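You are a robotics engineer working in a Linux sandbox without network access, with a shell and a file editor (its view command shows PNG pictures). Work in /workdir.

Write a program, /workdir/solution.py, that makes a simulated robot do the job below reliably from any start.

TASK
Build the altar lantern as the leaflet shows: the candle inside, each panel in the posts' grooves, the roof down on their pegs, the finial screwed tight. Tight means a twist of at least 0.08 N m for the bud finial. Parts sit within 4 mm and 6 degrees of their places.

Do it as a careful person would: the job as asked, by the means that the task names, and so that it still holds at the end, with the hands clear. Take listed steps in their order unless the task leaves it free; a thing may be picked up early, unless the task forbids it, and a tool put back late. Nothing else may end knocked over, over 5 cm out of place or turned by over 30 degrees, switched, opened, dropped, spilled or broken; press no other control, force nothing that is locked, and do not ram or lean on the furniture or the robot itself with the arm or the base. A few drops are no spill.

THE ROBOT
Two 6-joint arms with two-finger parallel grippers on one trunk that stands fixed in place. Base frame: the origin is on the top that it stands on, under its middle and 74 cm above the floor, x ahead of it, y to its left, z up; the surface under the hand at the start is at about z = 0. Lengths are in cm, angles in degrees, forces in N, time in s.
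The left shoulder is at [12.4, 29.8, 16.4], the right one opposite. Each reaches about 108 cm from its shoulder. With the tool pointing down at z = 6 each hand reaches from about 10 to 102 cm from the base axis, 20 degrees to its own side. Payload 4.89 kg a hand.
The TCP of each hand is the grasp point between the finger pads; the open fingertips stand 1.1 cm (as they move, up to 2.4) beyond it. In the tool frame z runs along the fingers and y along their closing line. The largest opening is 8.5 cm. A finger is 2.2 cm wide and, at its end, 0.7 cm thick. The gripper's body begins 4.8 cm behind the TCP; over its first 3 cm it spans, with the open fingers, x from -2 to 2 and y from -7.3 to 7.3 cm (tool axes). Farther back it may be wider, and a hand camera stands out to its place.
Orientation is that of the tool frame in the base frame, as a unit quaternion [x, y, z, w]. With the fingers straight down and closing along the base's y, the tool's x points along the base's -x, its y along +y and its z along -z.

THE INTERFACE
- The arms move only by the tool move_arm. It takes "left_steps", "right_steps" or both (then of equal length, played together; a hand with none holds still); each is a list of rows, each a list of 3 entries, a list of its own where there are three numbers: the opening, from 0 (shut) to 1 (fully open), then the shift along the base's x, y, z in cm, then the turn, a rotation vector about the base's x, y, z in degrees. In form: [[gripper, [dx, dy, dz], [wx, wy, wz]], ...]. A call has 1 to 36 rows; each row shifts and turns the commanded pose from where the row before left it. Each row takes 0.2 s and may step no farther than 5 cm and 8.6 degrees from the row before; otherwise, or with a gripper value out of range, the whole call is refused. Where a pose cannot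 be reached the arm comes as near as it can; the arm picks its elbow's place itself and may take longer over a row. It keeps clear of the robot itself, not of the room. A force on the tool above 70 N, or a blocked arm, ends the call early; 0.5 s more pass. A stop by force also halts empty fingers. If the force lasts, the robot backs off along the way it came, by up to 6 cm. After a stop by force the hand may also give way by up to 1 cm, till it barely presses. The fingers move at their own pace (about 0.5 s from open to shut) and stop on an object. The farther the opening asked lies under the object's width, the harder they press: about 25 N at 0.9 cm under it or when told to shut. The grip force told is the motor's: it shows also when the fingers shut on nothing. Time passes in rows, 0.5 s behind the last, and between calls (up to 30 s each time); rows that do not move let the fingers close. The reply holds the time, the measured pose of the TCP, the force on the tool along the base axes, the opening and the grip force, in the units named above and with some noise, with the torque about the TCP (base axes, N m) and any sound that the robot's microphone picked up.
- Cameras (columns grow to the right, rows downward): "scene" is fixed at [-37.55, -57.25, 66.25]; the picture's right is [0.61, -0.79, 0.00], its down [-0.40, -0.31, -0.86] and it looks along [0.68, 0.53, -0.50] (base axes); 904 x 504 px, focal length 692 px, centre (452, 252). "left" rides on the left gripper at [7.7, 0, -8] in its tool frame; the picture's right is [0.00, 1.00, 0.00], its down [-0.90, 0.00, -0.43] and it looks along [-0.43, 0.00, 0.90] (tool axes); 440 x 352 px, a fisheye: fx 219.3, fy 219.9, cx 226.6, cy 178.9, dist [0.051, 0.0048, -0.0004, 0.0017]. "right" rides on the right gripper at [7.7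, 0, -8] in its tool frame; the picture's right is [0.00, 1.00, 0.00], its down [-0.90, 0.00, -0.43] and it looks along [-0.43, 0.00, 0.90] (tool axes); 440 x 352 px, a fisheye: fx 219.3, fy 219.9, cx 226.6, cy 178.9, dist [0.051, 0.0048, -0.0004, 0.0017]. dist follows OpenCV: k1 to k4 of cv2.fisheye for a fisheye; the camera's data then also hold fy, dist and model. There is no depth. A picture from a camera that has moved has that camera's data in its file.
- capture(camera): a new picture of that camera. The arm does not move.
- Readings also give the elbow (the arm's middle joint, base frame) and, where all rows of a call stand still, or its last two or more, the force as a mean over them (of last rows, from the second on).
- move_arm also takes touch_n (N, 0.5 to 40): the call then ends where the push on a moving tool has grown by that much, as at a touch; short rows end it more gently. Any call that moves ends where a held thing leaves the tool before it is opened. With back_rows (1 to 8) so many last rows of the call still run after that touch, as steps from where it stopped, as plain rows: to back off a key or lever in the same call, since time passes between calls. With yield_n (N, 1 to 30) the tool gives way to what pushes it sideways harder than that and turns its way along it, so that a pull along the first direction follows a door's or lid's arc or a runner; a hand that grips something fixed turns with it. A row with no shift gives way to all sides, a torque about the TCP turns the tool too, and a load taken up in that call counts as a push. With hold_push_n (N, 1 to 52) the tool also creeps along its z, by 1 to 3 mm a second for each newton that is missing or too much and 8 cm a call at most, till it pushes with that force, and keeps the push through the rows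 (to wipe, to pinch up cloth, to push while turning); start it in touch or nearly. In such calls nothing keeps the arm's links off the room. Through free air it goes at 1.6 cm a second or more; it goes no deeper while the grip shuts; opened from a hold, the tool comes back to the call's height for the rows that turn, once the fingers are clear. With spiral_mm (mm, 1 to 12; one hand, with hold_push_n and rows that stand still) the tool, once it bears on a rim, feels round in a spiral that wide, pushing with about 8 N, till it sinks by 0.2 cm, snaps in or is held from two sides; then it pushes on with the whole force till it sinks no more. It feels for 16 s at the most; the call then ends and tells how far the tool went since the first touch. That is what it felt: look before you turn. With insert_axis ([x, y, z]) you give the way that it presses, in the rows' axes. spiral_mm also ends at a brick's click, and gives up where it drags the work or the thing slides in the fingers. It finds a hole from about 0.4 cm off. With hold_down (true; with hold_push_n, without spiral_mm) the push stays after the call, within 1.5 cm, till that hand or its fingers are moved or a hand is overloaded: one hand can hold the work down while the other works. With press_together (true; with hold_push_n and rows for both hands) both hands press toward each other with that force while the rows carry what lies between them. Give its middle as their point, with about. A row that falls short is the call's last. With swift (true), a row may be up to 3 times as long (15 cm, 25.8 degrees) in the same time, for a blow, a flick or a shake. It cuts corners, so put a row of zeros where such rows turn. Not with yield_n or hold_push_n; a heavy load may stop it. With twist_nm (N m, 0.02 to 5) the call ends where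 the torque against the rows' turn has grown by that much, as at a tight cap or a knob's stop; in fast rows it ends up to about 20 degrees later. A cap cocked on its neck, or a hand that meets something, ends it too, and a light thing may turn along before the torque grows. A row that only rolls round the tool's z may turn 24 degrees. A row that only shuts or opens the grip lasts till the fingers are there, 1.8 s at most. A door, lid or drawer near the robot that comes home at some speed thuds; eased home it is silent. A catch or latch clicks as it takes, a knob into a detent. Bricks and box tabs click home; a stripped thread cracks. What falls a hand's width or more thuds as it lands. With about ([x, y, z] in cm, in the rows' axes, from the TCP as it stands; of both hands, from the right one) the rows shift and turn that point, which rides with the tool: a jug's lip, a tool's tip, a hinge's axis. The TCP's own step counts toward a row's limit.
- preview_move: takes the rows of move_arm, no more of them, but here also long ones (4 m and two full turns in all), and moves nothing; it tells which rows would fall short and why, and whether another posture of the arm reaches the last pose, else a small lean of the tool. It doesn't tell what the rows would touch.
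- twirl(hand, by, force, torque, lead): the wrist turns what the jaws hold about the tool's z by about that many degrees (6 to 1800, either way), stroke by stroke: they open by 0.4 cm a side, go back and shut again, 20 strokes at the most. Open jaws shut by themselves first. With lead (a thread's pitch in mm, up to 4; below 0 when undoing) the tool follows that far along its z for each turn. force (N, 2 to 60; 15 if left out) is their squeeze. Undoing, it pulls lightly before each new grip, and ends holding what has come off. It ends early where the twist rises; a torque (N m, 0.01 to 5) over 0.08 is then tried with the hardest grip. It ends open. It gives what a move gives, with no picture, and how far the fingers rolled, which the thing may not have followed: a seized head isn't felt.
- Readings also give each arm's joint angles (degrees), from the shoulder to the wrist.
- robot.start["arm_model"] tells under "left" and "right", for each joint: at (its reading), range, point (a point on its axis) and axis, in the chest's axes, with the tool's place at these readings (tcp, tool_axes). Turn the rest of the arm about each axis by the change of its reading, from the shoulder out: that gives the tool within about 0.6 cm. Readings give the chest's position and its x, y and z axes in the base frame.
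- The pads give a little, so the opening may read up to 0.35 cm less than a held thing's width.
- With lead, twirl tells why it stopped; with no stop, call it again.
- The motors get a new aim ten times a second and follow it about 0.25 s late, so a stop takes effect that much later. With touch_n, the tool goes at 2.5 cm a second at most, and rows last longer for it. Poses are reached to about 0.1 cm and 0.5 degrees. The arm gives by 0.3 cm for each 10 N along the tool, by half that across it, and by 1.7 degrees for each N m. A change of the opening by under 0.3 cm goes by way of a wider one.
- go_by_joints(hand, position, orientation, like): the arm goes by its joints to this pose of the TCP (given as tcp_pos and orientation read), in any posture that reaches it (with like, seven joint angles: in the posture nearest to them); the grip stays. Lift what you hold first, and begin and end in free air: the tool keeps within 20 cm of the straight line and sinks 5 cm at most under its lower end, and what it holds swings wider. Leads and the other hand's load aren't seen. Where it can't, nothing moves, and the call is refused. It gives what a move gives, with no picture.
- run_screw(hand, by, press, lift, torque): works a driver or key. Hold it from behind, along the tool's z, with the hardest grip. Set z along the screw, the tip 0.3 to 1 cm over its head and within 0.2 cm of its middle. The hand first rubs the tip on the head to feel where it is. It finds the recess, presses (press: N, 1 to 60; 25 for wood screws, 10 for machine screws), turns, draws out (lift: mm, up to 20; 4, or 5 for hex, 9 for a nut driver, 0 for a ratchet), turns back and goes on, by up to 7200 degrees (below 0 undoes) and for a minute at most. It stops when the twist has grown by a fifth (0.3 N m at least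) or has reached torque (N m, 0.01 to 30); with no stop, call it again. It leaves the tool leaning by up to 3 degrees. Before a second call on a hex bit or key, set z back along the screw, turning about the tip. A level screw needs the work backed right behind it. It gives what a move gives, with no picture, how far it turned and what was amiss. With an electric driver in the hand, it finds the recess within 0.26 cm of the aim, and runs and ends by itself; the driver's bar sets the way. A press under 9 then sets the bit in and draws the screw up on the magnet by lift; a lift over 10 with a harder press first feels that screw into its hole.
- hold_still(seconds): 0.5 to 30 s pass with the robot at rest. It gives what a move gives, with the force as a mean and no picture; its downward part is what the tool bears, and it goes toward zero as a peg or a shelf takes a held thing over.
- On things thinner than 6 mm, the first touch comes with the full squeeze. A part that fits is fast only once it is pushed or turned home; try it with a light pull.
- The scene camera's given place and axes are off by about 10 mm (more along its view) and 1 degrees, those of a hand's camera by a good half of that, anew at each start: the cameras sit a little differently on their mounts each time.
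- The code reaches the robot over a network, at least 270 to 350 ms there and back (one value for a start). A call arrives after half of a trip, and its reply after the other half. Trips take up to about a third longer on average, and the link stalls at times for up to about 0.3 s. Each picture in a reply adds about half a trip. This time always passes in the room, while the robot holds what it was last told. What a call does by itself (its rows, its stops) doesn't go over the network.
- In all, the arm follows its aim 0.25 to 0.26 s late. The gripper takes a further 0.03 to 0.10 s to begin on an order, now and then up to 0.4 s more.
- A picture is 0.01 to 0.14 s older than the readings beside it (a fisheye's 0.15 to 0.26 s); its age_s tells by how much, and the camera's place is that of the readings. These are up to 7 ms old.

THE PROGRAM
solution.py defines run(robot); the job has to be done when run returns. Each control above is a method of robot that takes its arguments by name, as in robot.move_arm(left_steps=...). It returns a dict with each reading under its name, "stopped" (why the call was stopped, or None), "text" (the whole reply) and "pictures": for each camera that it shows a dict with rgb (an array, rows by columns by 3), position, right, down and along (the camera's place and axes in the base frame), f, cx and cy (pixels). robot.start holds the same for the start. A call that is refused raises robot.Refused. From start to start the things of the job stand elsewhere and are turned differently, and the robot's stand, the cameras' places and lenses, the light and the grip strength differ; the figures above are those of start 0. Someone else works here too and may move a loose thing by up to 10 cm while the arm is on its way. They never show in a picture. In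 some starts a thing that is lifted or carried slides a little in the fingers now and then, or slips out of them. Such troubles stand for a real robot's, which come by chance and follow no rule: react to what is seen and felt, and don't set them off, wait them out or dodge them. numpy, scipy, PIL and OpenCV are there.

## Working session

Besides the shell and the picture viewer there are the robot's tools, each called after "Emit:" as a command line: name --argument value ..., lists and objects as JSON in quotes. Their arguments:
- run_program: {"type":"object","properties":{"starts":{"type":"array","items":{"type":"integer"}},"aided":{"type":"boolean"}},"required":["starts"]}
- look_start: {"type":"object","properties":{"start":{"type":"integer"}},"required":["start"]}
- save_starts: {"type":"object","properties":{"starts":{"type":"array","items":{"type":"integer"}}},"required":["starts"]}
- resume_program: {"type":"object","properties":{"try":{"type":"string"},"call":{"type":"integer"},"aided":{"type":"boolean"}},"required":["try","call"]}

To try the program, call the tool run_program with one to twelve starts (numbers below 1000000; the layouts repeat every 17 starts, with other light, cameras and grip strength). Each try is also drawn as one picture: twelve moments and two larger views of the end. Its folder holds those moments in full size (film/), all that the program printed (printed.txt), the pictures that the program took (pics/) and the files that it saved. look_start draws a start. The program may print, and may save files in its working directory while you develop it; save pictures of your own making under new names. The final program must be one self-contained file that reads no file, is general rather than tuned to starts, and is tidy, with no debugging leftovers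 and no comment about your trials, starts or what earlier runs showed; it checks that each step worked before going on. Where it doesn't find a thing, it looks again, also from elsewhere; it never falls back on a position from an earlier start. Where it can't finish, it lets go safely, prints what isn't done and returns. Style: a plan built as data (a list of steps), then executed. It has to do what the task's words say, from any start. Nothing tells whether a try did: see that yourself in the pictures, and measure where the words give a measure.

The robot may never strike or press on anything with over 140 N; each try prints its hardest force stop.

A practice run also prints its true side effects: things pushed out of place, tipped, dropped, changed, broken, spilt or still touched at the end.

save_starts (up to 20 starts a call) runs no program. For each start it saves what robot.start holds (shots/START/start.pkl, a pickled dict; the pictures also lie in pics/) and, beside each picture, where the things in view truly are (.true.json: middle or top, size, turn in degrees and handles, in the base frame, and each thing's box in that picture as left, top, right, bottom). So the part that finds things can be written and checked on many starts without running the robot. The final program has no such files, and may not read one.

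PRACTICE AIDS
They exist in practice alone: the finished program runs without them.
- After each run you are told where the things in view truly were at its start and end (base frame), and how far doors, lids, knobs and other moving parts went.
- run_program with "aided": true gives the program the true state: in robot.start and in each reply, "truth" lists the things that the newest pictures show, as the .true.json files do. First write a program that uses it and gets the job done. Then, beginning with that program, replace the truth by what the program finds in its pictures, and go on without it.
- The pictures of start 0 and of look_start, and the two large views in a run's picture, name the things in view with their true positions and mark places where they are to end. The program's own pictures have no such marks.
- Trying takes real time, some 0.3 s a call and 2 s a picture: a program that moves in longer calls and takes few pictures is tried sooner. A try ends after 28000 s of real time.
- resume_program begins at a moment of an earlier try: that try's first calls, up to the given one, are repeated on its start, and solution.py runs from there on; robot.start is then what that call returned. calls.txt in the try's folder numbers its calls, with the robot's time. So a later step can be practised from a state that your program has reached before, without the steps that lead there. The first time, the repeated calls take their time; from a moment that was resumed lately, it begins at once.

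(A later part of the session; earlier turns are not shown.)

```bash
cd /workdir && cat src/d_sight.py src/f_find.py
```

```text
# ---------------------------------------------------------------- seeing

# Colours (from above, from the side) as multiples of the bench's red, green and blue.
PAINTS = {
    'walnut': [(1.16, 0.67, 0.69), (0.54, 0.27, 0.21)],
    'ebony': [(1.31, 0.83, 0.92), (0.59, 0.29, 0.22)],
    'hollow': [(0.26, 0.11, 0.09), (0.23, 0.09, 0.05)],
    'pine': [(1.6, 1.04, 0.94), (0.93, 0.61, 0.52)],
    'gilt': [(2.0, 1.21, 0.83), (1.15, 0.64, 0.36)],
    'brass': [(1.25, 0.76, 0.21), (0.9, 0.59, 0.16)],
    'red': [(1.82, 0.81, 0.7), (1.0, 0.42, 0.3)],
    'wax': [(2.5, 1.9, 2.0), (0.98, 0.77, 0.67)],
    'robot': [(np.nan,) * 3, (np.nan,) * 3],
}


def cast(eye, rays, parts):
    """How far rays from the eye go among these parts, and the colour that they meet."""
    depth = eye[2] / np.maximum(-rays[:, 2], 1e-3)
    colour = np.ones_like(rays)
    for part in parts:
        pose = part.pose
        origin, ways = (eye - pose[:3, 3]) @ pose[:3, :3], rays @ pose[:3, :3]
        for solid in part.solids:
            to = solid.centre - origin
            near = np.flatnonzero(to @ to - (ways @ to) ** 2 < solid.radius ** 2)
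            if len(near):
                slope = ways[near] @ solid.planes[:, :3].T + 1e-12
                reach = -(solid.planes @ [*origin, 1]) / slope
                entry = np.where(slope < 0, reach, -np.inf)
                first = entry.max(1)
                hit = (first > 0) & (first < np.where(slope > 0, reach, np.inf).min(1)) & (first < depth[near])
                upward = solid.planes[entry[hit].argmax(1), :3] @ pose[2, :3] > 0.6
                depth[near[hit]] = first[hit]
                colour[near[hit]] = np.where(upward[:, None], *PAINTS[solid.paint])
    return depth, colour


def leeway(points, way, parts):
    """How far each of some points could go along a way before it met the bench or one of these parts."""
    eye = points.mean(0) - 2000 * way
    return cast(eye, unit(points - eye), parts)[0] - np.linalg.norm(points - eye, axis=1)


class View:
    """One picture of a hand's camera, with its colours as multiples of the bench's."""

    def __init__(self, picture, tool, mount, opening, arms):
        rgb = picture['rgb'].astype(np.float32)
        red, green, blue = np.moveaxis(cv2.blur(rgb, (3, 3)), 2, 0)
        bench = (green > 1.12 * red) & (green > 1.05 * blue) & (green > 40)
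        self.rgb = rgb / np.median(rgb[bench] if bench.sum() > 500 else rgb.reshape(-1, 3), 0).clip(1)
        self.focal = np.array([picture['f'], picture['fy']])
        self.middle = np.array([picture['cx'], picture['cy']])
        self.dist = picture['dist']
        self.given, self.mount, self.arms = tool @ CAMERA, mount, arms
        self.blinds = [Part('fingers', tool, solids=finger_solids(opening))]
        self.free = None

    @property
    def pose(self):
        return self.given @ self.mount.local

    def project(self, points):
        pose = self.pose
        q = (points - pose[:3, 3]) @ pose[:3, :3]
        off = np.maximum(np.hypot(q[..., :1], q[..., 1:2]), 1e-9)
        angle = np.arctan2(off, q[..., 2:])
        return self.middle + self.focal * angle * np.polyval([*self.dist[::-1], 1], angle ** 2) * q[..., :2] / off

    def shows(self, pixels, margin=3):
        inside = (pixels > margin) & (pixels < np.array(self.rgb.shape[1::-1]) - 1 - margin)
        return inside.all(-1) & (np.linalg.norm(pixels - self.middle, axis=-1) < 238 - margin)

    def sample(self, image, pixels):
        pixels = pixels.astype(np.float32)
        return cv2.remap(image, pixels[..., 0], pixels[..., 1], cv2.INTER_CUBIC, borderMode=cv2.BORDER_REPLICATE)

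    def rays(self, pixels):
        flat = (pixels - self.middle) / self.focal
        off = angle = np.maximum(np.linalg.norm(flat, axis=-1, keepdims=True), 1e-9)
        for _ in range(4):
            angle = off / np.polyval([*self.dist[::-1], 1], angle ** 2)
        return np.concatenate([flat / off * np.sin(angle), np.cos(angle)], -1) @ self.pose[:3, :3].T

    def clear(self, pixels):
        """Whether the robot leaves the sight free at these pixels."""
        if self.free is None:
            grid = np.stack(np.meshgrid(*[np.arange(2, size, 4.0) for size in self.rgb.shape[1::-1]]), -1)
            eye, rays = self.pose[:3, 3], self.rays(grid).reshape(-1, 3)
            hidden = np.isnan(cast(eye, rays, self.blinds)[1][:, 0]) | self.behind_arms(eye + 200 * rays)
            self.free = (~hidden).reshape(grid.shape[:2]).astype(np.float32)
        return self.sample(self.free, pixels / 4 - 0.5) > 0.5

    def behind_arms(self, points):
        eye = self.pose[:3, 3]
        to = self.arms[:, :3] - eye
        along = unit(points - eye) @ to.T
        return ((np.sum(to * to, 1) - along ** 2 < self.arms[:, 3] ** 2) & (along > 0)
                & (along < np.linalg.norm(points - eye, axis=1)[:, None])).any(1)


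class Edges:
    """The edges that some parts should show in a view, and the colour steps that are there across them."""

    STEP = 0.5

    def __init__(self, view, parts, scene, reach):
        self.view, self.parts = view, parts
        eye = view.pose[:3, 3]
        marks, owner, weight, crease = [], [], [], []
        for index, part in enumerate(parts):
            origin = apply(np.linalg.inv(part.pose), eye)
            for solid in part.solids:
                facing = np.einsum('nfk,nk->nf', solid.marks[:, 2:], origin - solid.marks[:, 0]) > 0
                sharp = np.sum(solid.marks[:, 2] * solid.marks[:, 3], 1) < 0.6
                drawn = ((facing[:, 0] != facing[:, 1]) | (facing.all(1) & sharp)) & (solid.weight > 0)
                marks.append(solid.marks[drawn, :2])
                crease += [*facing.all(1)[drawn]]
                owner += [index] * drawn.sum()
                weight += [solid.weight] * drawn.sum()
        marks, self.owner, self.weight = np.vstack(marks), np.array(owner), np.array(weight, float)
        self.local = marks[:, 0]
        points, along = self.points(), np.einsum('nij,nj->ni', self.poses()[:, :3, :3], marks[:, 1])
        rays, distance = unit(points - eye), np.linalg.norm(points - eye, axis=1)
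        aside = unit(np.cross(rays, along)) * 0.7 / view.focal[0]
        depth, colour = cast(eye, unit(np.vstack([rays, rays + aside, rays - aside])), [*scene, *view.blinds])
        _, ahead, behind = np.split(colour, 3)
        self.pixels = view.project(points)
        run = view.project(points + 0.1 * along) - self.pixels
        self.normals = unit(run[:, ::-1] * [-1, 1])
        self.normals *= np.sign(np.sum(self.normals * (view.project(points + aside) - self.pixels), 1))[:, None]
        # Shadows change brightness but not hue, so a step in brightness counts only where it is large.
        step, shade = ahead - behind, unit(ahead + behind)
        brighter = np.sum(step * shade, 1, keepdims=True)
        heeded = 0.25 * np.clip(np.abs(brighter) / np.linalg.norm(ahead + behind, axis=1, keepdims=True) * 8 - 1, 0, 1)
        probe = step - (1 - heeded) * brighter * shade
        contrast = np.nan_to_num(np.sum(step * probe, 1) / np.sum((ahead + behind) ** 2, 1))
        self.weight *= np.minimum(np.linalg.norm(run, axis=1) * 1.5, 1)
        keep = ((depth[:len(points)] > distance - 0.08) & (contrast > 0.004) & view.shows(self.pixels)
                & ~view.behind_arms(points))
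        for name in ('local', 'owner', 'weight', 'pixels', 'normals'):
            setattr(self, name, getattr(self, name)[keep])
        self.offsets = np.arange(-reach, reach + 0.1, self.STEP)
        self.steps = np.zeros((0, len(self.offsets)))
        if keep.any():
            probe = (probe / np.sum(step * probe, 1, keepdims=True).clip(1e-6))[keep]
            line = self.pixels[:, None] + self.offsets[:, None] * self.normals[:, None]
            tangent = self.normals[:, None, ::-1] * [-1, 1]
            colours = sum(view.sample(view.rgb, line + k * tangent) for k in (-1, 0, 1)) / 3
            self.steps = gaussian_filter1d(np.einsum('nsk,nk->ns', colours, probe), 1.3, order=1, mode='nearest') / self.STEP
            # In the hand's shade a top may be darker than its sides.
            shaded = (np.array(crease) & (distance < 14))[keep]
            self.steps[shaded] = np.abs(self.steps[shaded])

    def poses(self):
        return np.array([part.pose for part in self.parts])[self.owner]

    def points(self):
        poses = self.poses()
        return np.einsum('nij,nj->ni', poses[:, :3, :3], self.local) + poses[:, :3, 3]

    def shifts(self):
        """How far the edges now lie from where they were first drawn, across themselves."""
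        return np.sum((self.view.project(self.points()) - self.pixels) * self.normals, 1)

    def support(self, shifts):
        """How well the picture bears out each of several sets of shifts."""
        strength = self.steps.clip(0) / (self.steps.clip(0) + 0.12)
        index = np.rint((shifts - self.offsets[0]) / self.STEP).astype(int).clip(0, len(self.offsets) - 1)
        return strength[np.arange(len(strength)), index] @ self.weight

    def lock(self, shifts):
        """Ties each edge to the colour step nearest to these shifts."""
        before, here, after = self.steps[:, :-2], self.steps[:, 1:-1], self.steps[:, 2:]
        merit = np.where((here > before) & (here >= after), here, 0) * np.exp(-(self.offsets[1:-1] - shifts[:, None]) ** 2 / 4)
        at = np.arange(len(here)), merit.argmax(1)
        bend = np.minimum(before[at] - 2 * here[at] + after[at], -1e-9)
        self.found = self.offsets[1:-1][at[1]] + self.STEP * (0.5 * (before[at] - after[at]) / bend).clip(-1, 1)
        self.trust = self.weight * (merit[at] > 1e-4) * (here[at] / 0.12).clip(0, 1) ** 2

    def agreement(self):
        """The weight of the edges that the picture shows where they now lie, and of them all."""
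        return (np.sqrt(self.trust * self.weight) * (np.abs(self.found - self.shifts()) < 1.2)).sum(), self.weight.sum()


class Play:
    """How far some parts may be off: likely shifts and turns, each in a frame that is fixed in its part."""

    def __init__(self, *entries):
        self.entries = [(part, part.local @ pivot, np.linalg.inv(pivot), np.array(spread, float))
                        for part, spread, pivot in entries]
        self.free = np.flatnonzero(np.concatenate([spread for *_, spread in self.entries]))
        self.now = np.zeros(len(self.free))

    def set(self, amounts):
        self.now = amounts
        every = np.zeros((len(self.entries), 6))
        every.flat[self.free] = amounts
        for (part, before, after, spread), amount in zip(self.entries, every):
            part.local = before @ frame(*np.split(amount * spread, 2)) @ after

    def slopes(self, edges):
        """The edges' shifts, and how they change with each amount."""
        now, columns = self.now, []
        for nudge in [*np.eye(len(now)) * 1e-3, 0]:
            self.set(now + nudge)
            columns.append(np.concatenate([e.shifts() for e in edges]))
        return columns[-1], (np.array(columns[:-1]) - columns[-1]).T / 1e-3

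    def hunt(self, edges):
        """Locks the edges of some views at the best of many trial poses."""
        models = [(e, *self.slopes([e])) for e in edges]
        chance = np.random.default_rng(0)
        best = np.zeros((1, len(self.now)))
        for width, count in ((1.2, 3000), (0.3, 1000), (0.1, 600), (0.03, 400)):
            parents = best[chance.integers(len(best), size=count)]
            trials = np.vstack([best, parents + chance.normal(0, width, parents.shape)])
            support = sum(e.support(shifts + trials @ slopes.T) for e, shifts, slopes in models)
            best = trials[np.argsort(-support * np.exp(-0.01 * np.sum(trials ** 2, 1)))[:count // 200]]
        for e, shifts, slopes in models:
            e.lock(shifts + slopes @ best[0])
        return best[0]

    def solve(self, edges, widths):
        """Fits the amounts to locked edges, heeding less and less those that lie far off."""
        found, trust = np.concatenate([e.found for e in edges]), np.concatenate([e.trust for e in edges])
        for width in widths:
            shifts, slopes = self.slopes(edges)
            change = np.zeros_like(self.now)
            for _ in range(5):
                heed = trust / (1 + ((found - shifts - slopes @ change) / width) ** 2) ** 2
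                change = np.linalg.solve(slopes.T @ (heed[:, None] * slopes) + np.eye(len(change)),
                                         slopes.T @ (heed * (found - shifts)) - self.now)
            self.set(self.now + change)


def refine(views, parts, scene, play, rounds=2):
    """Fits poses that are nearly right to the edges in some views; tells what share of them agrees, and of how many."""
    for _ in range(rounds):
        edges = [Edges(view, parts, scene, 5) for view in views]
        for e in edges:
            e.lock(np.zeros(len(e.weight)))
        play.solve(edges, (2.0, 1.0))
    agreed, total = np.sum([e.agreement() for e in edges], 0)
    return agreed / max(total, 1), total


def track(views, parts, scene, play):
    """Fits poses that may be off by some pixels to the edges in some views."""
    play.set(play.hunt([Edges(view, parts, scene, 16) for view in views]))
    return refine(views, parts, scene, play)


# ---------------------------------------------------------------- finding what was moved or dropped

# A seat is a place on something (None: the bench), and how far over it the part first meets its rim.
Seat = namedtuple('Seat', 'onto local entry')
LOOSE = ('candle', 'roof', 'finial')


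def place_of(seat, spin=0):
    return (OWN if seat.onto is None else seat.onto.pose) @ seat.local @ upright(0, 0, 0, spin)


def turned(part, pose, turn):
    """A pose of a part after a turn about its middle, in its own axes."""
    return pose @ frame(part.middle, turn) @ frame(-part.middle)


def settled(part, pose, scene=()):
    """The same pose, raised or lowered until the part rests on the bench or on other parts."""
    points = apply(pose, outline([Part(part.kind, OWN)], 0.3))
    points[:, :2] += 0.15 * (points.mean(0) - points)[:, :2]
    return frame(-leeway(points, -UP, scene).min() * UP) @ pose


def lookalikes(part, pose, scene):
    """Poses in which a part fills about the same space."""
    if part.kind in ('candle', 'finial'):
        here = frame(apply(pose, part.middle) - part.middle)
        return [settled(part, turned(part, here, turn), scene) for turn in (ORIGIN, *90 * heading(np.arange(0, 360, 30)))]
    spins = {'post': range(0, 360, 30), 'roof': (0, 20, 40), 'panel': (0,)}[part.kind]
    ends = [pose] if part.kind == 'panel' else [pose, turned(part, pose, (0, 180, 0))]
    return [turned(part, end, spin * UP) for end in ends for spin in spins]


def levelled(part):
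    """The pose nearest to its own in which a part stands, lies flat or (a panel) is on its edge."""
    up = part.pose[2, :3]
    if part.kind == 'panel':
        rest = np.sign(up) * (np.arange(3) == np.abs(up).argmax())
    else:
        rest = unit(up * [1, 1, 0]) if part.lies else UP
    return turned(part, part.pose, unit(np.cross(rest, up)) * np.degrees(np.arccos(min(up @ rest, 1))))


def at_rest(part, scene):
    """The level pose in which a part rests on something, if that is near its own; or None."""
    pose = settled(part, levelled(part), scene)
    off = np.linalg.norm(apply(pose, part.corners) - apply(part.pose, part.corners), axis=1).max()
    return pose if off < 0.6 and pose[2, :3] @ part.pose[2, :3] > 0.95 else None


class Finder(Bench):
    """Looks for things that are not where they were."""

    def __init__(self, robot):
        super().__init__(robot)
        self.seats = {part: [Seat(part.carrier, part.local, part.carrier.corners[:, 2].max() - part.local[2, 3])]
                      if part.carrier else [] for part in self.parts}

    def seat_of(self, part):
        entries = [seat.entry for seat in self.seats[part] if seat.onto and seat.onto is part.carrier]
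        return Seat(part.carrier, part.local, entries[-1] if entries else 0.3)

    def lose(self, part):
        part.hand_over(None)
        self.missing.append(part)

    def vacant(self, part, pose):
        """Whether no other part is known to be where a missing one would be in this pose."""
        return all(np.linalg.norm(apply(other.pose, other.middle) - apply(pose, part.middle)) > 1.0 for other in self.scene())

    def fallen(self, part, views):
        """Likely poses of a part anywhere over the bench: (how well the views bear it out, pose)."""
        scene = self.scene()
        traces = Traces(views, part.solids[0].paint, scene, self.clutter)
        for peak in traces.peaks(self.cells):
            for part.local in lookalikes(part, traces.fill(part, peak), scene):
                share = self.fit(part, views, 0.4, 4, 0.4, 4) if at_rest(part, scene) is None else 0
                rest = at_rest(part, scene)
                if rest is not None:
                    part.local = rest
                    share = self.fit(part, views, 0.4, 4) + 0.05
                middle = apply(part.pose, [part.middle])
                log('locate trial', round(float(share), 2), middle[0], part.pose[:3, 2], rest is not None)
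                if self.vacant(part, part.pose) and traces.merits(part, part.pose[None, :3, :3], middle) > 0:
                    yield share, part.local

    def locate(self, part, views):
        """Places a part that has left the hand: on or in a seat that it has been at, or wherever it has fallen."""
        trials = [(0.65, part.local)]
        for part.local in [place for place in map(place_of, self.seats[part]) if place[2, 2] > 0.99 and self.vacant(part, place)]:
            trials.append((self.fit(part, views, 0.1, 2, 0.8, 0.5) + 0.1, part.local))
        log('locate seats', [round(float(t[0]), 2) for t in trials[1:]])
        if max(share for share, _ in trials) < 0.95:
            trials += self.fallen(part, views)
        best = np.argmax([share for share, _ in trials])
        part.local = trials[best][1]
        log('LOCATE', part.kind, round(float(trials[best][0]), 2), apply(part.pose, part.middle), part.pose[:3, 2])
        if best == 0:
            return
        self.missing.remove(part)
        for seat in [seat for seat in self.seats[part] if seat.onto]:
            off = np.linalg.inv(place_of(seat)) @ part.pose
            if part.carrier is None and np.hypot(*off[:2, 3]) < 0.5 and -0.5 < off[2, 3] < seat.entry and off[2, 2] > 0.995:
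                part.carrier, part.local = seat.onto, seat.local @ (off if off[2, 3] > 0.35 else OWN)

    def search(self, thing):
        """Looks for a missing thing: round where it was, round its seats, and then all over the bench."""
        spots = []
        for x, y in [place[:2, 3] for place in (thing.pose, *map(place_of, self.seats[thing][::-1]))]:
            if all(np.hypot(x - spot[0][0], y - spot[0][1]) > 8 for spot in spots):
                spots.append([(x, y, yaw) for yaw in range(-135, 180, 90)])
        if not len(self.active.load):
            self.withdraw()
            self.active.set_grip(FULL_OPENING)
        views = []
        for spot, distance in [*zip(spots, itertools.repeat(40)), (stations(1) + stations(-1), 48)]:
            views += self.look_round(self.active, spot, distance)
            if views and self.seats[thing]:
                self.locate(thing, views)
            elif views:
                self.find(views)
            if thing not in self.missing:
                return
        raise Trouble(f'the {thing.kind} is not to be found')

    def take_stock(self):
        """Explores the bench, and looks again for what that did not show."""
        views = self.explore()
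        for thing in list(self.missing):
            if thing in self.missing:
                self.search(thing)
            self.map_clutter(views)
```

```bash
cd /workdir && cat src/f_bench.py src/h_plan.py src/y_run.py src/x_dev.py src/z_dev.py
```

```text
# ---------------------------------------------------------------- the bench

# For each thing: the slices in which it is looked for, and the turn after which it looks the same from afar.
SEARCHES = {'base': ((2,), 60), 'roof': ((2,), 60), 'post rack': ((2, 5, 10), 180), 'panel rack': ((2, 5, 10), 180),
            'candle': ((2, 4), 0), 'finial': ((1.2, 2), 0)}
STATIONS = [(25, 45, 80), (18, 38, 170), (15, 10, 190), (42, 8, -70), (42, 25, 10)]
NO_LOAD = np.zeros((0, 4))


def stations(side):
    """Points from which to look over the left (1) or the right (-1) half of the bench."""
    return [(x, side * y, side * yaw) for x, y, yaw in STATIONS]


def level_play(thing, shift, turn, rise=0, tilt=0):
    """The play of a thing about its middle, in level axes; a lying post may also roll."""
    pivot = np.linalg.inv(thing.pose) @ upright(*apply(thing.pose, thing.middle), bearing(thing.pose[:3, 2]))
    return thing, (shift, shift, rise, 8 if thing.kind == 'post' and thing.lies else tilt, tilt, turn), pivot


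class Bench:
    """What the robot knows of its bench: where things are, and how its arms get about."""

    def __init__(self, robot):
        self.robot = robot
        self.arms = [Arm(robot, side) for side in ('right', 'left')]
        self.things = {kind: Part(kind, np.eye(4)) for kind in SEARCHES}
        self.parts = [*self.things.values()]
        self.parts += [Part(kind, frame(slot), self.things[f'{kind} rack']) for kind in SLOTS for slot in SLOTS[kind]]
        self.missing = [*self.things.values()]
        self.clutter, self.cells = np.zeros((0, 3)), np.zeros((0, 2))
        self.leans = []
        self.active = None

    def other(self, arm):
        return self.arms[arm is self.arms[0]]

    def group(self, root):
        return [part for part in self.parts if part.rides_on(root)]

    def scene(self, *left_out):
        """The parts whose places are known, without those on some roots."""
        return [part for part in self.parts if not any(part.rides_on(root) for root in [*left_out, *self.missing])]

    def columns(self, *left_out):
        return np.vstack([self.clutter, columns_of(self.scene(*left_out, *[arm.hand for arm in self.arms]))])

    # Getting about.

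    def surroundings(self, arm, *left_out):
        other = self.other(arm)
        return Obstacles(self.columns(*left_out), np.vstack([MAST, other.spheres(other.pose)]))

    def sweep(self, arm, swing):
        """The poses by which the tucked arm swings toward a bearing, as far as they are clear."""
        start = float(arm.swing(arm.pose)[0])
        poses = [arm.in_plane(angle, 27, 52) for angle in np.linspace(start, swing, int(abs(swing - start) / 6) + 2)]
        scene = Obstacles(self.columns(), MAST), arm.width, arm.load
        return [poses[0], *itertools.takewhile(lambda pose: arm.clearance(pose, *scene) > 0.8, poses[1:])]

    def parking(self, arm):
        return self.sweep(arm, arm.inward * 110)

    def make_way(self, arm):
        """Parks the other arm behind the trunk."""
        other = self.other(arm)
        poses = self.parking(other)
        if np.linalg.norm(poses[-1][:3] - other.pose[:3]) > 2:
            self.travel(other, poses[0])
            other.follow(poses)
        self.active = arm

    def way(self, arm, goal):
        """The best way to a pose, from the parking place too: (clearance, poses)."""
        lead = [arm.pose]
        if arm.inward * arm.swing(arm.pose)[0] > 80 and arm.pose[2] > 50:
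            lead = self.sweep(arm, arm.inward * np.clip(arm.inward * arm.swing(goal)[0], 0, 60))
        room, poses = arm.route(lead[-1], goal, self.surroundings(arm), max(arm.width, arm.grip), arm.load)
        return room, poses if poses is None else np.vstack([*lead[1:], poses])

    def travel(self, arm, goal):
        room, poses = self.way(arm, goal)
        log('travel', arm.side, np.array(goal), 'room %.1f' % room)
        if room < 0.5:
            raise Trouble(f'the {arm.side} arm has no clear way')
        arm.follow(poses)

    def withdraw(self):
        """Draws the working hand up, clear of the work; an arm that is stretched too far for that is also drawn in."""
        arm = self.active
        if arm:
            goal = raised(arm.pose, np.clip(45 - arm.pose[2], 0, 12))
            swing, out = arm.swing(arm.pose)
            self.travel(arm, goal if self.way(arm, goal)[0] >= 0.5 else arm.in_plane(swing, np.clip(out - 15, 27, 55), 42))

    # Looking.

    def look(self, arm):
        """Takes a picture; the camera's given axes are finer than the arm's reading, but lean by a steady amount."""
        picture = self.robot.capture(camera=arm.side)['pictures'][arm.side]
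        tool = arm.tool.copy()
        axes = Rotation.from_matrix(np.transpose([picture[name] for name in ('right', 'down', 'along')]))
        tool[:3, :3] = axes.as_matrix() @ CAMERA[:3, :3].T
        self.leans.append(turn_between(tool, arm.tool))
        tool[:3, :3] = frame(turn=np.median(self.leans, 0))[:3, :3] @ tool[:3, :3]
        arm.hand.local = tool
        root, middle, _, _ = arm.shape(arm.pose, arm.width, NO_LOAD)
        other = self.other(arm)
        view = View(picture, tool, arm.mount, arm.width, np.vstack([MAST, root[0], middle[0, :-8], other.spheres(other.pose)]))
        keep(self, arm, view, picture)
        return view

    def look_at(self, arm, target, distance, yaws, aside=0.0):
        """A view of a point from the first of these sides that can be reached, or None."""
        for yaw in yaws:
            camera = tool_frames(tool_pose(ORIGIN, yaw)) @ CAMERA
            room, poses = self.way(arm, tool_pose(target - apply(camera, (aside, 0, distance)), yaw))
            if room > 1.5 and not arm.refuses(poses):
                arm.follow(poses)
                return self.look(arm)
        return None

    def look_round(self, arm, stations, distance):
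        """Views of points on the bench, each (x, y, yaw) from about that side."""
        views = [self.look_at(arm, np.array([x, y, 0]), distance, yaw + np.array([0, 30, -30, 60, -60])) for x, y, yaw in stations]
        return [view for view in views if view]

    def sight(self, view, thing):
        """Follows a thing, with all that it carries, in a view; tells False if the view shows it gone."""
        before = thing.local
        share, amount = track([view], self.group(thing), self.scene(), Play(level_play(thing, 0.25, 1.5)))
        log('sight', thing.kind, '%.2f %.0f' % (share, amount), six(np.linalg.inv(before) @ thing.local))
        if share < 0.55 or amount < 15:
            thing.local = before
        return share > 0.3 or amount < 15

    def fit(self, thing, views, *play):
        """Fits a roughly placed thing to the views that show it best; tells what share of its edges agrees."""
        group, scene = self.group(thing), self.scene() + self.group(thing)
        shown = [Edges(view, group, scene, 1).weight.sum() for view in views]
        best = [views[index] for index in np.argsort(shown)[::-1][:4]]
        track(best, group, scene, Play(level_play(thing, *play)))
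        return refine(best, group, scene, Play(level_play(thing, *play)), 3)[0]

    def candidates(self, survey, thing):
        levels, period = SEARCHES[thing.kind]
        return survey.candidates(self.group(thing), levels, np.arange(0, max(period, 1), 6) - period / 2, columns_of(self.scene()))

    def sketch(self, views):
        """Places the large things roughly, by their colours and shapes alone."""
        survey = Survey(views, 0.5)
        for thing in [thing for thing in self.missing if SEARCHES[thing.kind][1]]:
            for score, pose in self.candidates(survey, thing)[:1]:
                log('sketch', thing.kind, round(float(score), 2), np.r_[pose[:2, 3], bearing(pose[:3, 0])])
                if score > 0.4:
                    thing.local = pose
                    self.missing.remove(thing)

    def find(self, views):
        """Places those missing things whose colours and edges the views show."""
        survey = Survey(views, 0.5)
        for thing in [thing for thing in self.missing if thing.kind in SEARCHES]:
            trials = []
            for score, pose in self.candidates(survey, thing):
                for flip in (0, 180) if thing.kind == 'post rack' else (0,):
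                    thing.local = pose @ upright(0, 0, 0, flip)
                    trials.append((score, self.fit(thing, views, 0.7, 5), thing.local))
            log('find', thing.kind, [(round(float(a), 2), round(float(b), 2), np.r_[c[:2, 3], bearing(c[:3, 0])]) for a, b, c in trials])
            trials = [trial for trial in trials if trial[1] > 0.6]
            if trials:
                thing.local = max(trials, key=lambda trial: trial[0] * trial[1])[2]
                self.missing.remove(thing)

    def map_clutter(self, views):
        feet = [arm.foot[:2] for arm in self.arms] + [MAST[0, :2]]
        survey, known = Survey(views, 1.0), columns_of(self.scene())
        self.clutter = survey.clutter(known, feet)
        bench = binary_erosion((survey.slice(1, 'bench') > 0.5) | survey.footprint(known), iterations=2)
        self.cells = survey.grid[bench & (survey.grid[..., 0] > -1)]

    def set_camera(self, arm):
        """Learns how an arm's camera sits on its mount from views of the base; returns them, or none if they disagree."""
        base = self.things['base']
        top = apply(base.pose, BASE_TOP * UP)
        swing = arm.swing(tool_pose(top, 0))[0]
        views = [self.look_at(arm, top, distance, swing + roll + np.array([0, 20, -20, 40, -40]), aside)
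                 for roll, distance, aside in ((-150, 25, 0), (-90, 32, 9), (-30, 25, 0), (30, 32, -9), (90, 25, 0), (150, 32, 9))]
        views = [view for view in views if view]
        scene, edges = self.scene(), []
        for view in views:
            edges.append(Edges(view, [base], scene, 24))
            play = Play((base, (0.8, 0.8, 0.6, 0, 0, 2.5), OWN))
            play.hunt(edges[-1:])
            play.set(0 * play.now)
        if len(views) >= 3:
            play = Play((arm.mount, (0.6, 0.6, 0.8, 0.6, 0.6, 0.6), OWN), level_play(base, 1, 3))
            play.solve(edges, (20, 8, 3, 1.5))
            share, _ = refine(views, [base], scene, play)
            log('calibrate', arm.side, len(views), round(share, 2), play.now, np.r_[base.pose[:2, 3], bearing(base.pose[:3, 0])])
            if share > 0.8:
                return views
            play.set(0 * play.now)
        return []

    def calibrate(self, arm):
        """Sets an arm's camera, looking for the base anew while that fails; returns the views that served."""
        base = self.things['base']
        for distance in (55, 48, 40):
            if base in self.missing:
                self.sketch(self.look_round(arm, stations(1) + stations(-1), distance))
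            if base not in self.missing:
                views = self.set_camera(arm)
                if views:
                    return views
                self.missing.append(base)
        raise Trouble(f'the {arm.side} camera does not show the base')

    def explore(self):
        """Finds the kit and whatever else stands about, and sets both cameras; returns the views taken."""
        views = []
        for arm in self.arms:
            arm.unfold()
        for arm in self.arms:
            swing = float(arm.swing(arm.pose)[0])
            arm.follow([raised(arm.pose, 38 - arm.pose[2])])
            for roll, out in ((-135, 40), (-45, 45), (45, 34), (135, 42)):
                arm.follow(arm.leg(arm.unwound(arm.pose), arm.in_plane(swing, out, 44, arm.inward * roll)))
                views.append(self.look(arm))
        self.sketch(views)
        self.map_clutter(views)
        for arm in self.arms:
            self.make_way(arm)
            views += self.look_round(arm, stations(-arm.inward), 55) + self.calibrate(arm)
        self.missing = [*self.things.values()]
        self.find(views)
        self.map_clutter(views)
        return views


# ---------------------------------------------------------------- the plan

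PANEL_CIRCLE = POST_CIRCLE * np.cos(np.radians(30))
PLAN = [
    Step('candle', Builder.mount, 'candle', 'base', upright(0, 0, BASE_TOP), 0.6),
    *[Step(f'post {n + 1}', Builder.mount, 'post', 'base',
           upright(0, 0, 0, 60 * n) @ upright(POST_CIRCLE, 0, BASE_TOP - TENON), TENON) for n in range(6)],
    *[Step(f'panel {n + 1}', Builder.mount, 'panel', 'base',
           upright(0, 0, 0, 60 * n + 30) @ upright(PANEL_CIRCLE, 0, BASE_TOP, 90), PANEL_HEIGHT) for n in range(6)],
    Step('roof', Builder.mount, 'roof', 'base', upright(0, 0, 13.25), 1.0),
    Step('finial on its stud', Builder.mount, 'finial', 'roof', upright(0, 0, 5.85), 0.45),
    Step('finial tight', Builder.screw, 'finial', 'roof', upright(0, 0, 5.25), 0),
]


def run(robot):
    builder, to_do = Builder(robot), list(PLAN)
    try:
        builder.take_stock()
        while to_do:
            log('STEP', to_do[0].name, 'cpu %.0f' % time.process_time())
            builder.perform(to_do[0])
            to_do.pop(0)
    except (Trouble, robot.Refused) as trouble:
        print(f'Stopped: {trouble}. Not done: {", ".join(step.name for step in to_do)}.')
        log('CRASH', traceback.format_exc())
    with suppress(Trouble, robot.Refused):
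        builder.withdraw()

import pickle, time, os
np.set_printoptions(precision=2, suppress=True, linewidth=220)
OUT = []
import builtins
def log(*a):
    with open('log.txt', 'a') as f: builtins.print(*a, file=f)
def dump(): pickle.dump(OUT, open('explore.pkl', 'wb'))
def trace(arm, rows, options):
    r = arm.reply
    extra = [l for l in r['text'].split('\n') if not l.startswith(('t:', 'left_', 'right_', 'chest', 'right joints', 'left joints', 'stopped', 'head pan'))]
    log(f"   [{r['t']:.0f}] {arm.side[0]} {len(rows)}r {options or ''} pose={arm.pose} miss={10 * (arm.tool[:3, 3] - arm.aim[:3, 3])} F={arm.force} w={arm.width} g={r[arm.side + '_gripper_force']}", (r['stopped'] or '')[:150], extra or '')
def truth(r):
    T = {}
    for t in r.get('truth', []): T.setdefault(t['name'], []).append(t)
    return T

def keep(bench, arm, view, picture):
    view.raw = picture['rgb']; view.index = len(OUT)
    log(f'   look #{len(OUT)}')
    OUT.append(dict(side=arm.side, pic=picture, tool=arm.tool.copy(), width=arm.width, arms=view.arms, mount=arm.mount.local.copy(),
                    truth=arm.reply.get('truth'), clutter=bench.clutter, cells=bench.cells, lost=[bench.parts.index(p) for p in bench.missing], seats=[[(None if s.onto is None else bench.parts.index(s.onto), s.local, s.entry) for s in bench.seats[p]] for p in bench.parts], missing=[p.kind for p in bench.missing],
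                    parts=[(p.kind, p.local.copy(), None if p.carrier is None else bench.parts.index(p.carrier) if p.carrier in bench.parts else 'hand') for p in bench.parts]))
def six(T): return np.r_[T[:3, 3], Rotation.from_matrix(T[:3, :3]).as_rotvec(degrees=True)]
def foot_off(arm, seated, foot): return 10 * apply(upright(0, 0, 0, -seated[3]), apply(arm.tool, foot) - apply(tool_frames(seated), foot))
import traceback

FAULTS = {}
exec(open('/workdir/faults.py').read())
START = int(os.getcwd().split('start')[-1].split('_')[0]) if 'start' in os.getcwd() else -1
PENDING = {k: list(v) for k, v in FAULTS.get(START, {}).items()}
NOW = [None]
def fault(kind):
    todo = PENDING.get(NOW[0])
    if todo and todo[0][0] == kind:
        log('INJECT', NOW[0], todo[0]); return todo.pop(0)[1]
_locate = Finder.locate
def locate(self, part, views):
    _locate(self, part, views); c = apply(part.pose, part.middle)
    T = [t for t in self.active.reply.get('truth', []) + OUT[-1].get('shot', []) if part.kind in t['name'] and 'rack' not in t['name'] and 'centre' in t]
    if T:
        t = min(T, key=lambda t: np.linalg.norm(c - t['centre'])); log('   TRUE', t['centre'], 'tilt', t.get('tilt'), 'off %.2f' % np.linalg.norm(c - t['centre']), 'found' if part not in self.missing else 'NOT found', 'carrier', part.carrier and part.carrier.kind)
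Finder.locate = locate
_perform, _lift, _travel = Builder.perform, Builder.lift, Builder.travel
def perform(self, step): NOW[0] = step.name; return _perform(self, step)
def regrip(self, part, grasp, s):
    arm = grasp.arm; arm.set_grip(grasp.how.opening); arm.rise(s); arm.set_grip(grasp.how.shut)
def let_fall(arm):
    grip = arm.grip; arm.set_grip(min(arm.width + 1.0, 8.5)); arm.set_grip(grip); raise Slipped('it slipped out of the fingers')
def lift(self, part, grasp):
    s = fault('slide')
    if s: regrip(self, part, grasp, s)
    s = fault('late slide')
    if s: regrip(self, part, grasp, s); return grasp.arm.rise(LIFT)
    h = fault('fall')
    if h: grasp.arm.rise(h); let_fall(grasp.arm)
    e = fault('edge')
    if e:
        arm = grasp.arm; arm.rise(LIFT)
        for sign in (1, -1):
            T = part.pose @ upright(sign * e[0], 0, 0) @ frame(turn=(0, sign * e[1], 0)); T = frame(0.4 * UP) @ settled(part, T, self.scene(part)); P = pose_of(T @ np.linalg.inv(part.local))
            room, poses = self.way(arm, raised(P, 4))
            if room > 1 and arm.clearance(P, self.surroundings(arm), 2, NO_LOAD) > 0.5 and not arm.refuses(poses, [P]):
                arm.follow(poses); arm.follow([P]); let_fall(arm)
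        log('   no room for the fault')
    m = fault('miss')
    if m:
        arm = grasp.arm; arm.rise(m[0]); arm.follow([tool_pose(arm.pose[:3] + m[1] * heading(bearing(self.things['panel rack'].pose[:3, 1])), arm.pose[3]) + [0, 0, 0, 0, m[2], 0]]); let_fall(arm)
    return _lift(self, part, grasp)
def travel(self, arm, goal):
    k = fault('carry') if len(arm.load) else None
    if k is not None:
        k, side = k
        poses = self.way(arm, goal)[1][:k + 2] + np.r_[side * heading(arm.pose[3] + 90), 0, 0, 0]; F = [arm.aim, *tool_frames(poses)]
        steps = [[(arm.grip if i < k else min(arm.width + 0.8, 8.5)) / 8.5, (U[:3, 3] - T[:3, 3]).tolist(), turn_between(T, U).tolist()] for i, (T, U) in enumerate(zip(F, F[1:]))]
        arm.read(self.robot.move_arm(**{arm.side + '_steps': steps})); arm.aim = arm.tool.copy(); log('   dropped at', arm.pose, arm.reply['stopped'])
        arm.set_grip(arm.grip); raise Slipped('it slipped out of the fingers')
    f = fault('drop') if len(arm.load) else None
    if f is None: return _travel(self, arm, goal)
    room, poses = self.way(arm, goal)
    d = np.linalg.norm(poses[:, :2] - poses[0, :2], axis=1)
    arm.follow(poses[:int(np.argmax(d >= f * d[-1])) + 1]); let_fall(arm)
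Builder.perform, Builder.lift, Builder.travel = perform, lift, travel

real_run = run
def run(robot):
    try: real_run(robot)
    except Exception:
        import traceback; log('CRASH', traceback.format_exc())
    finally: dump()
```

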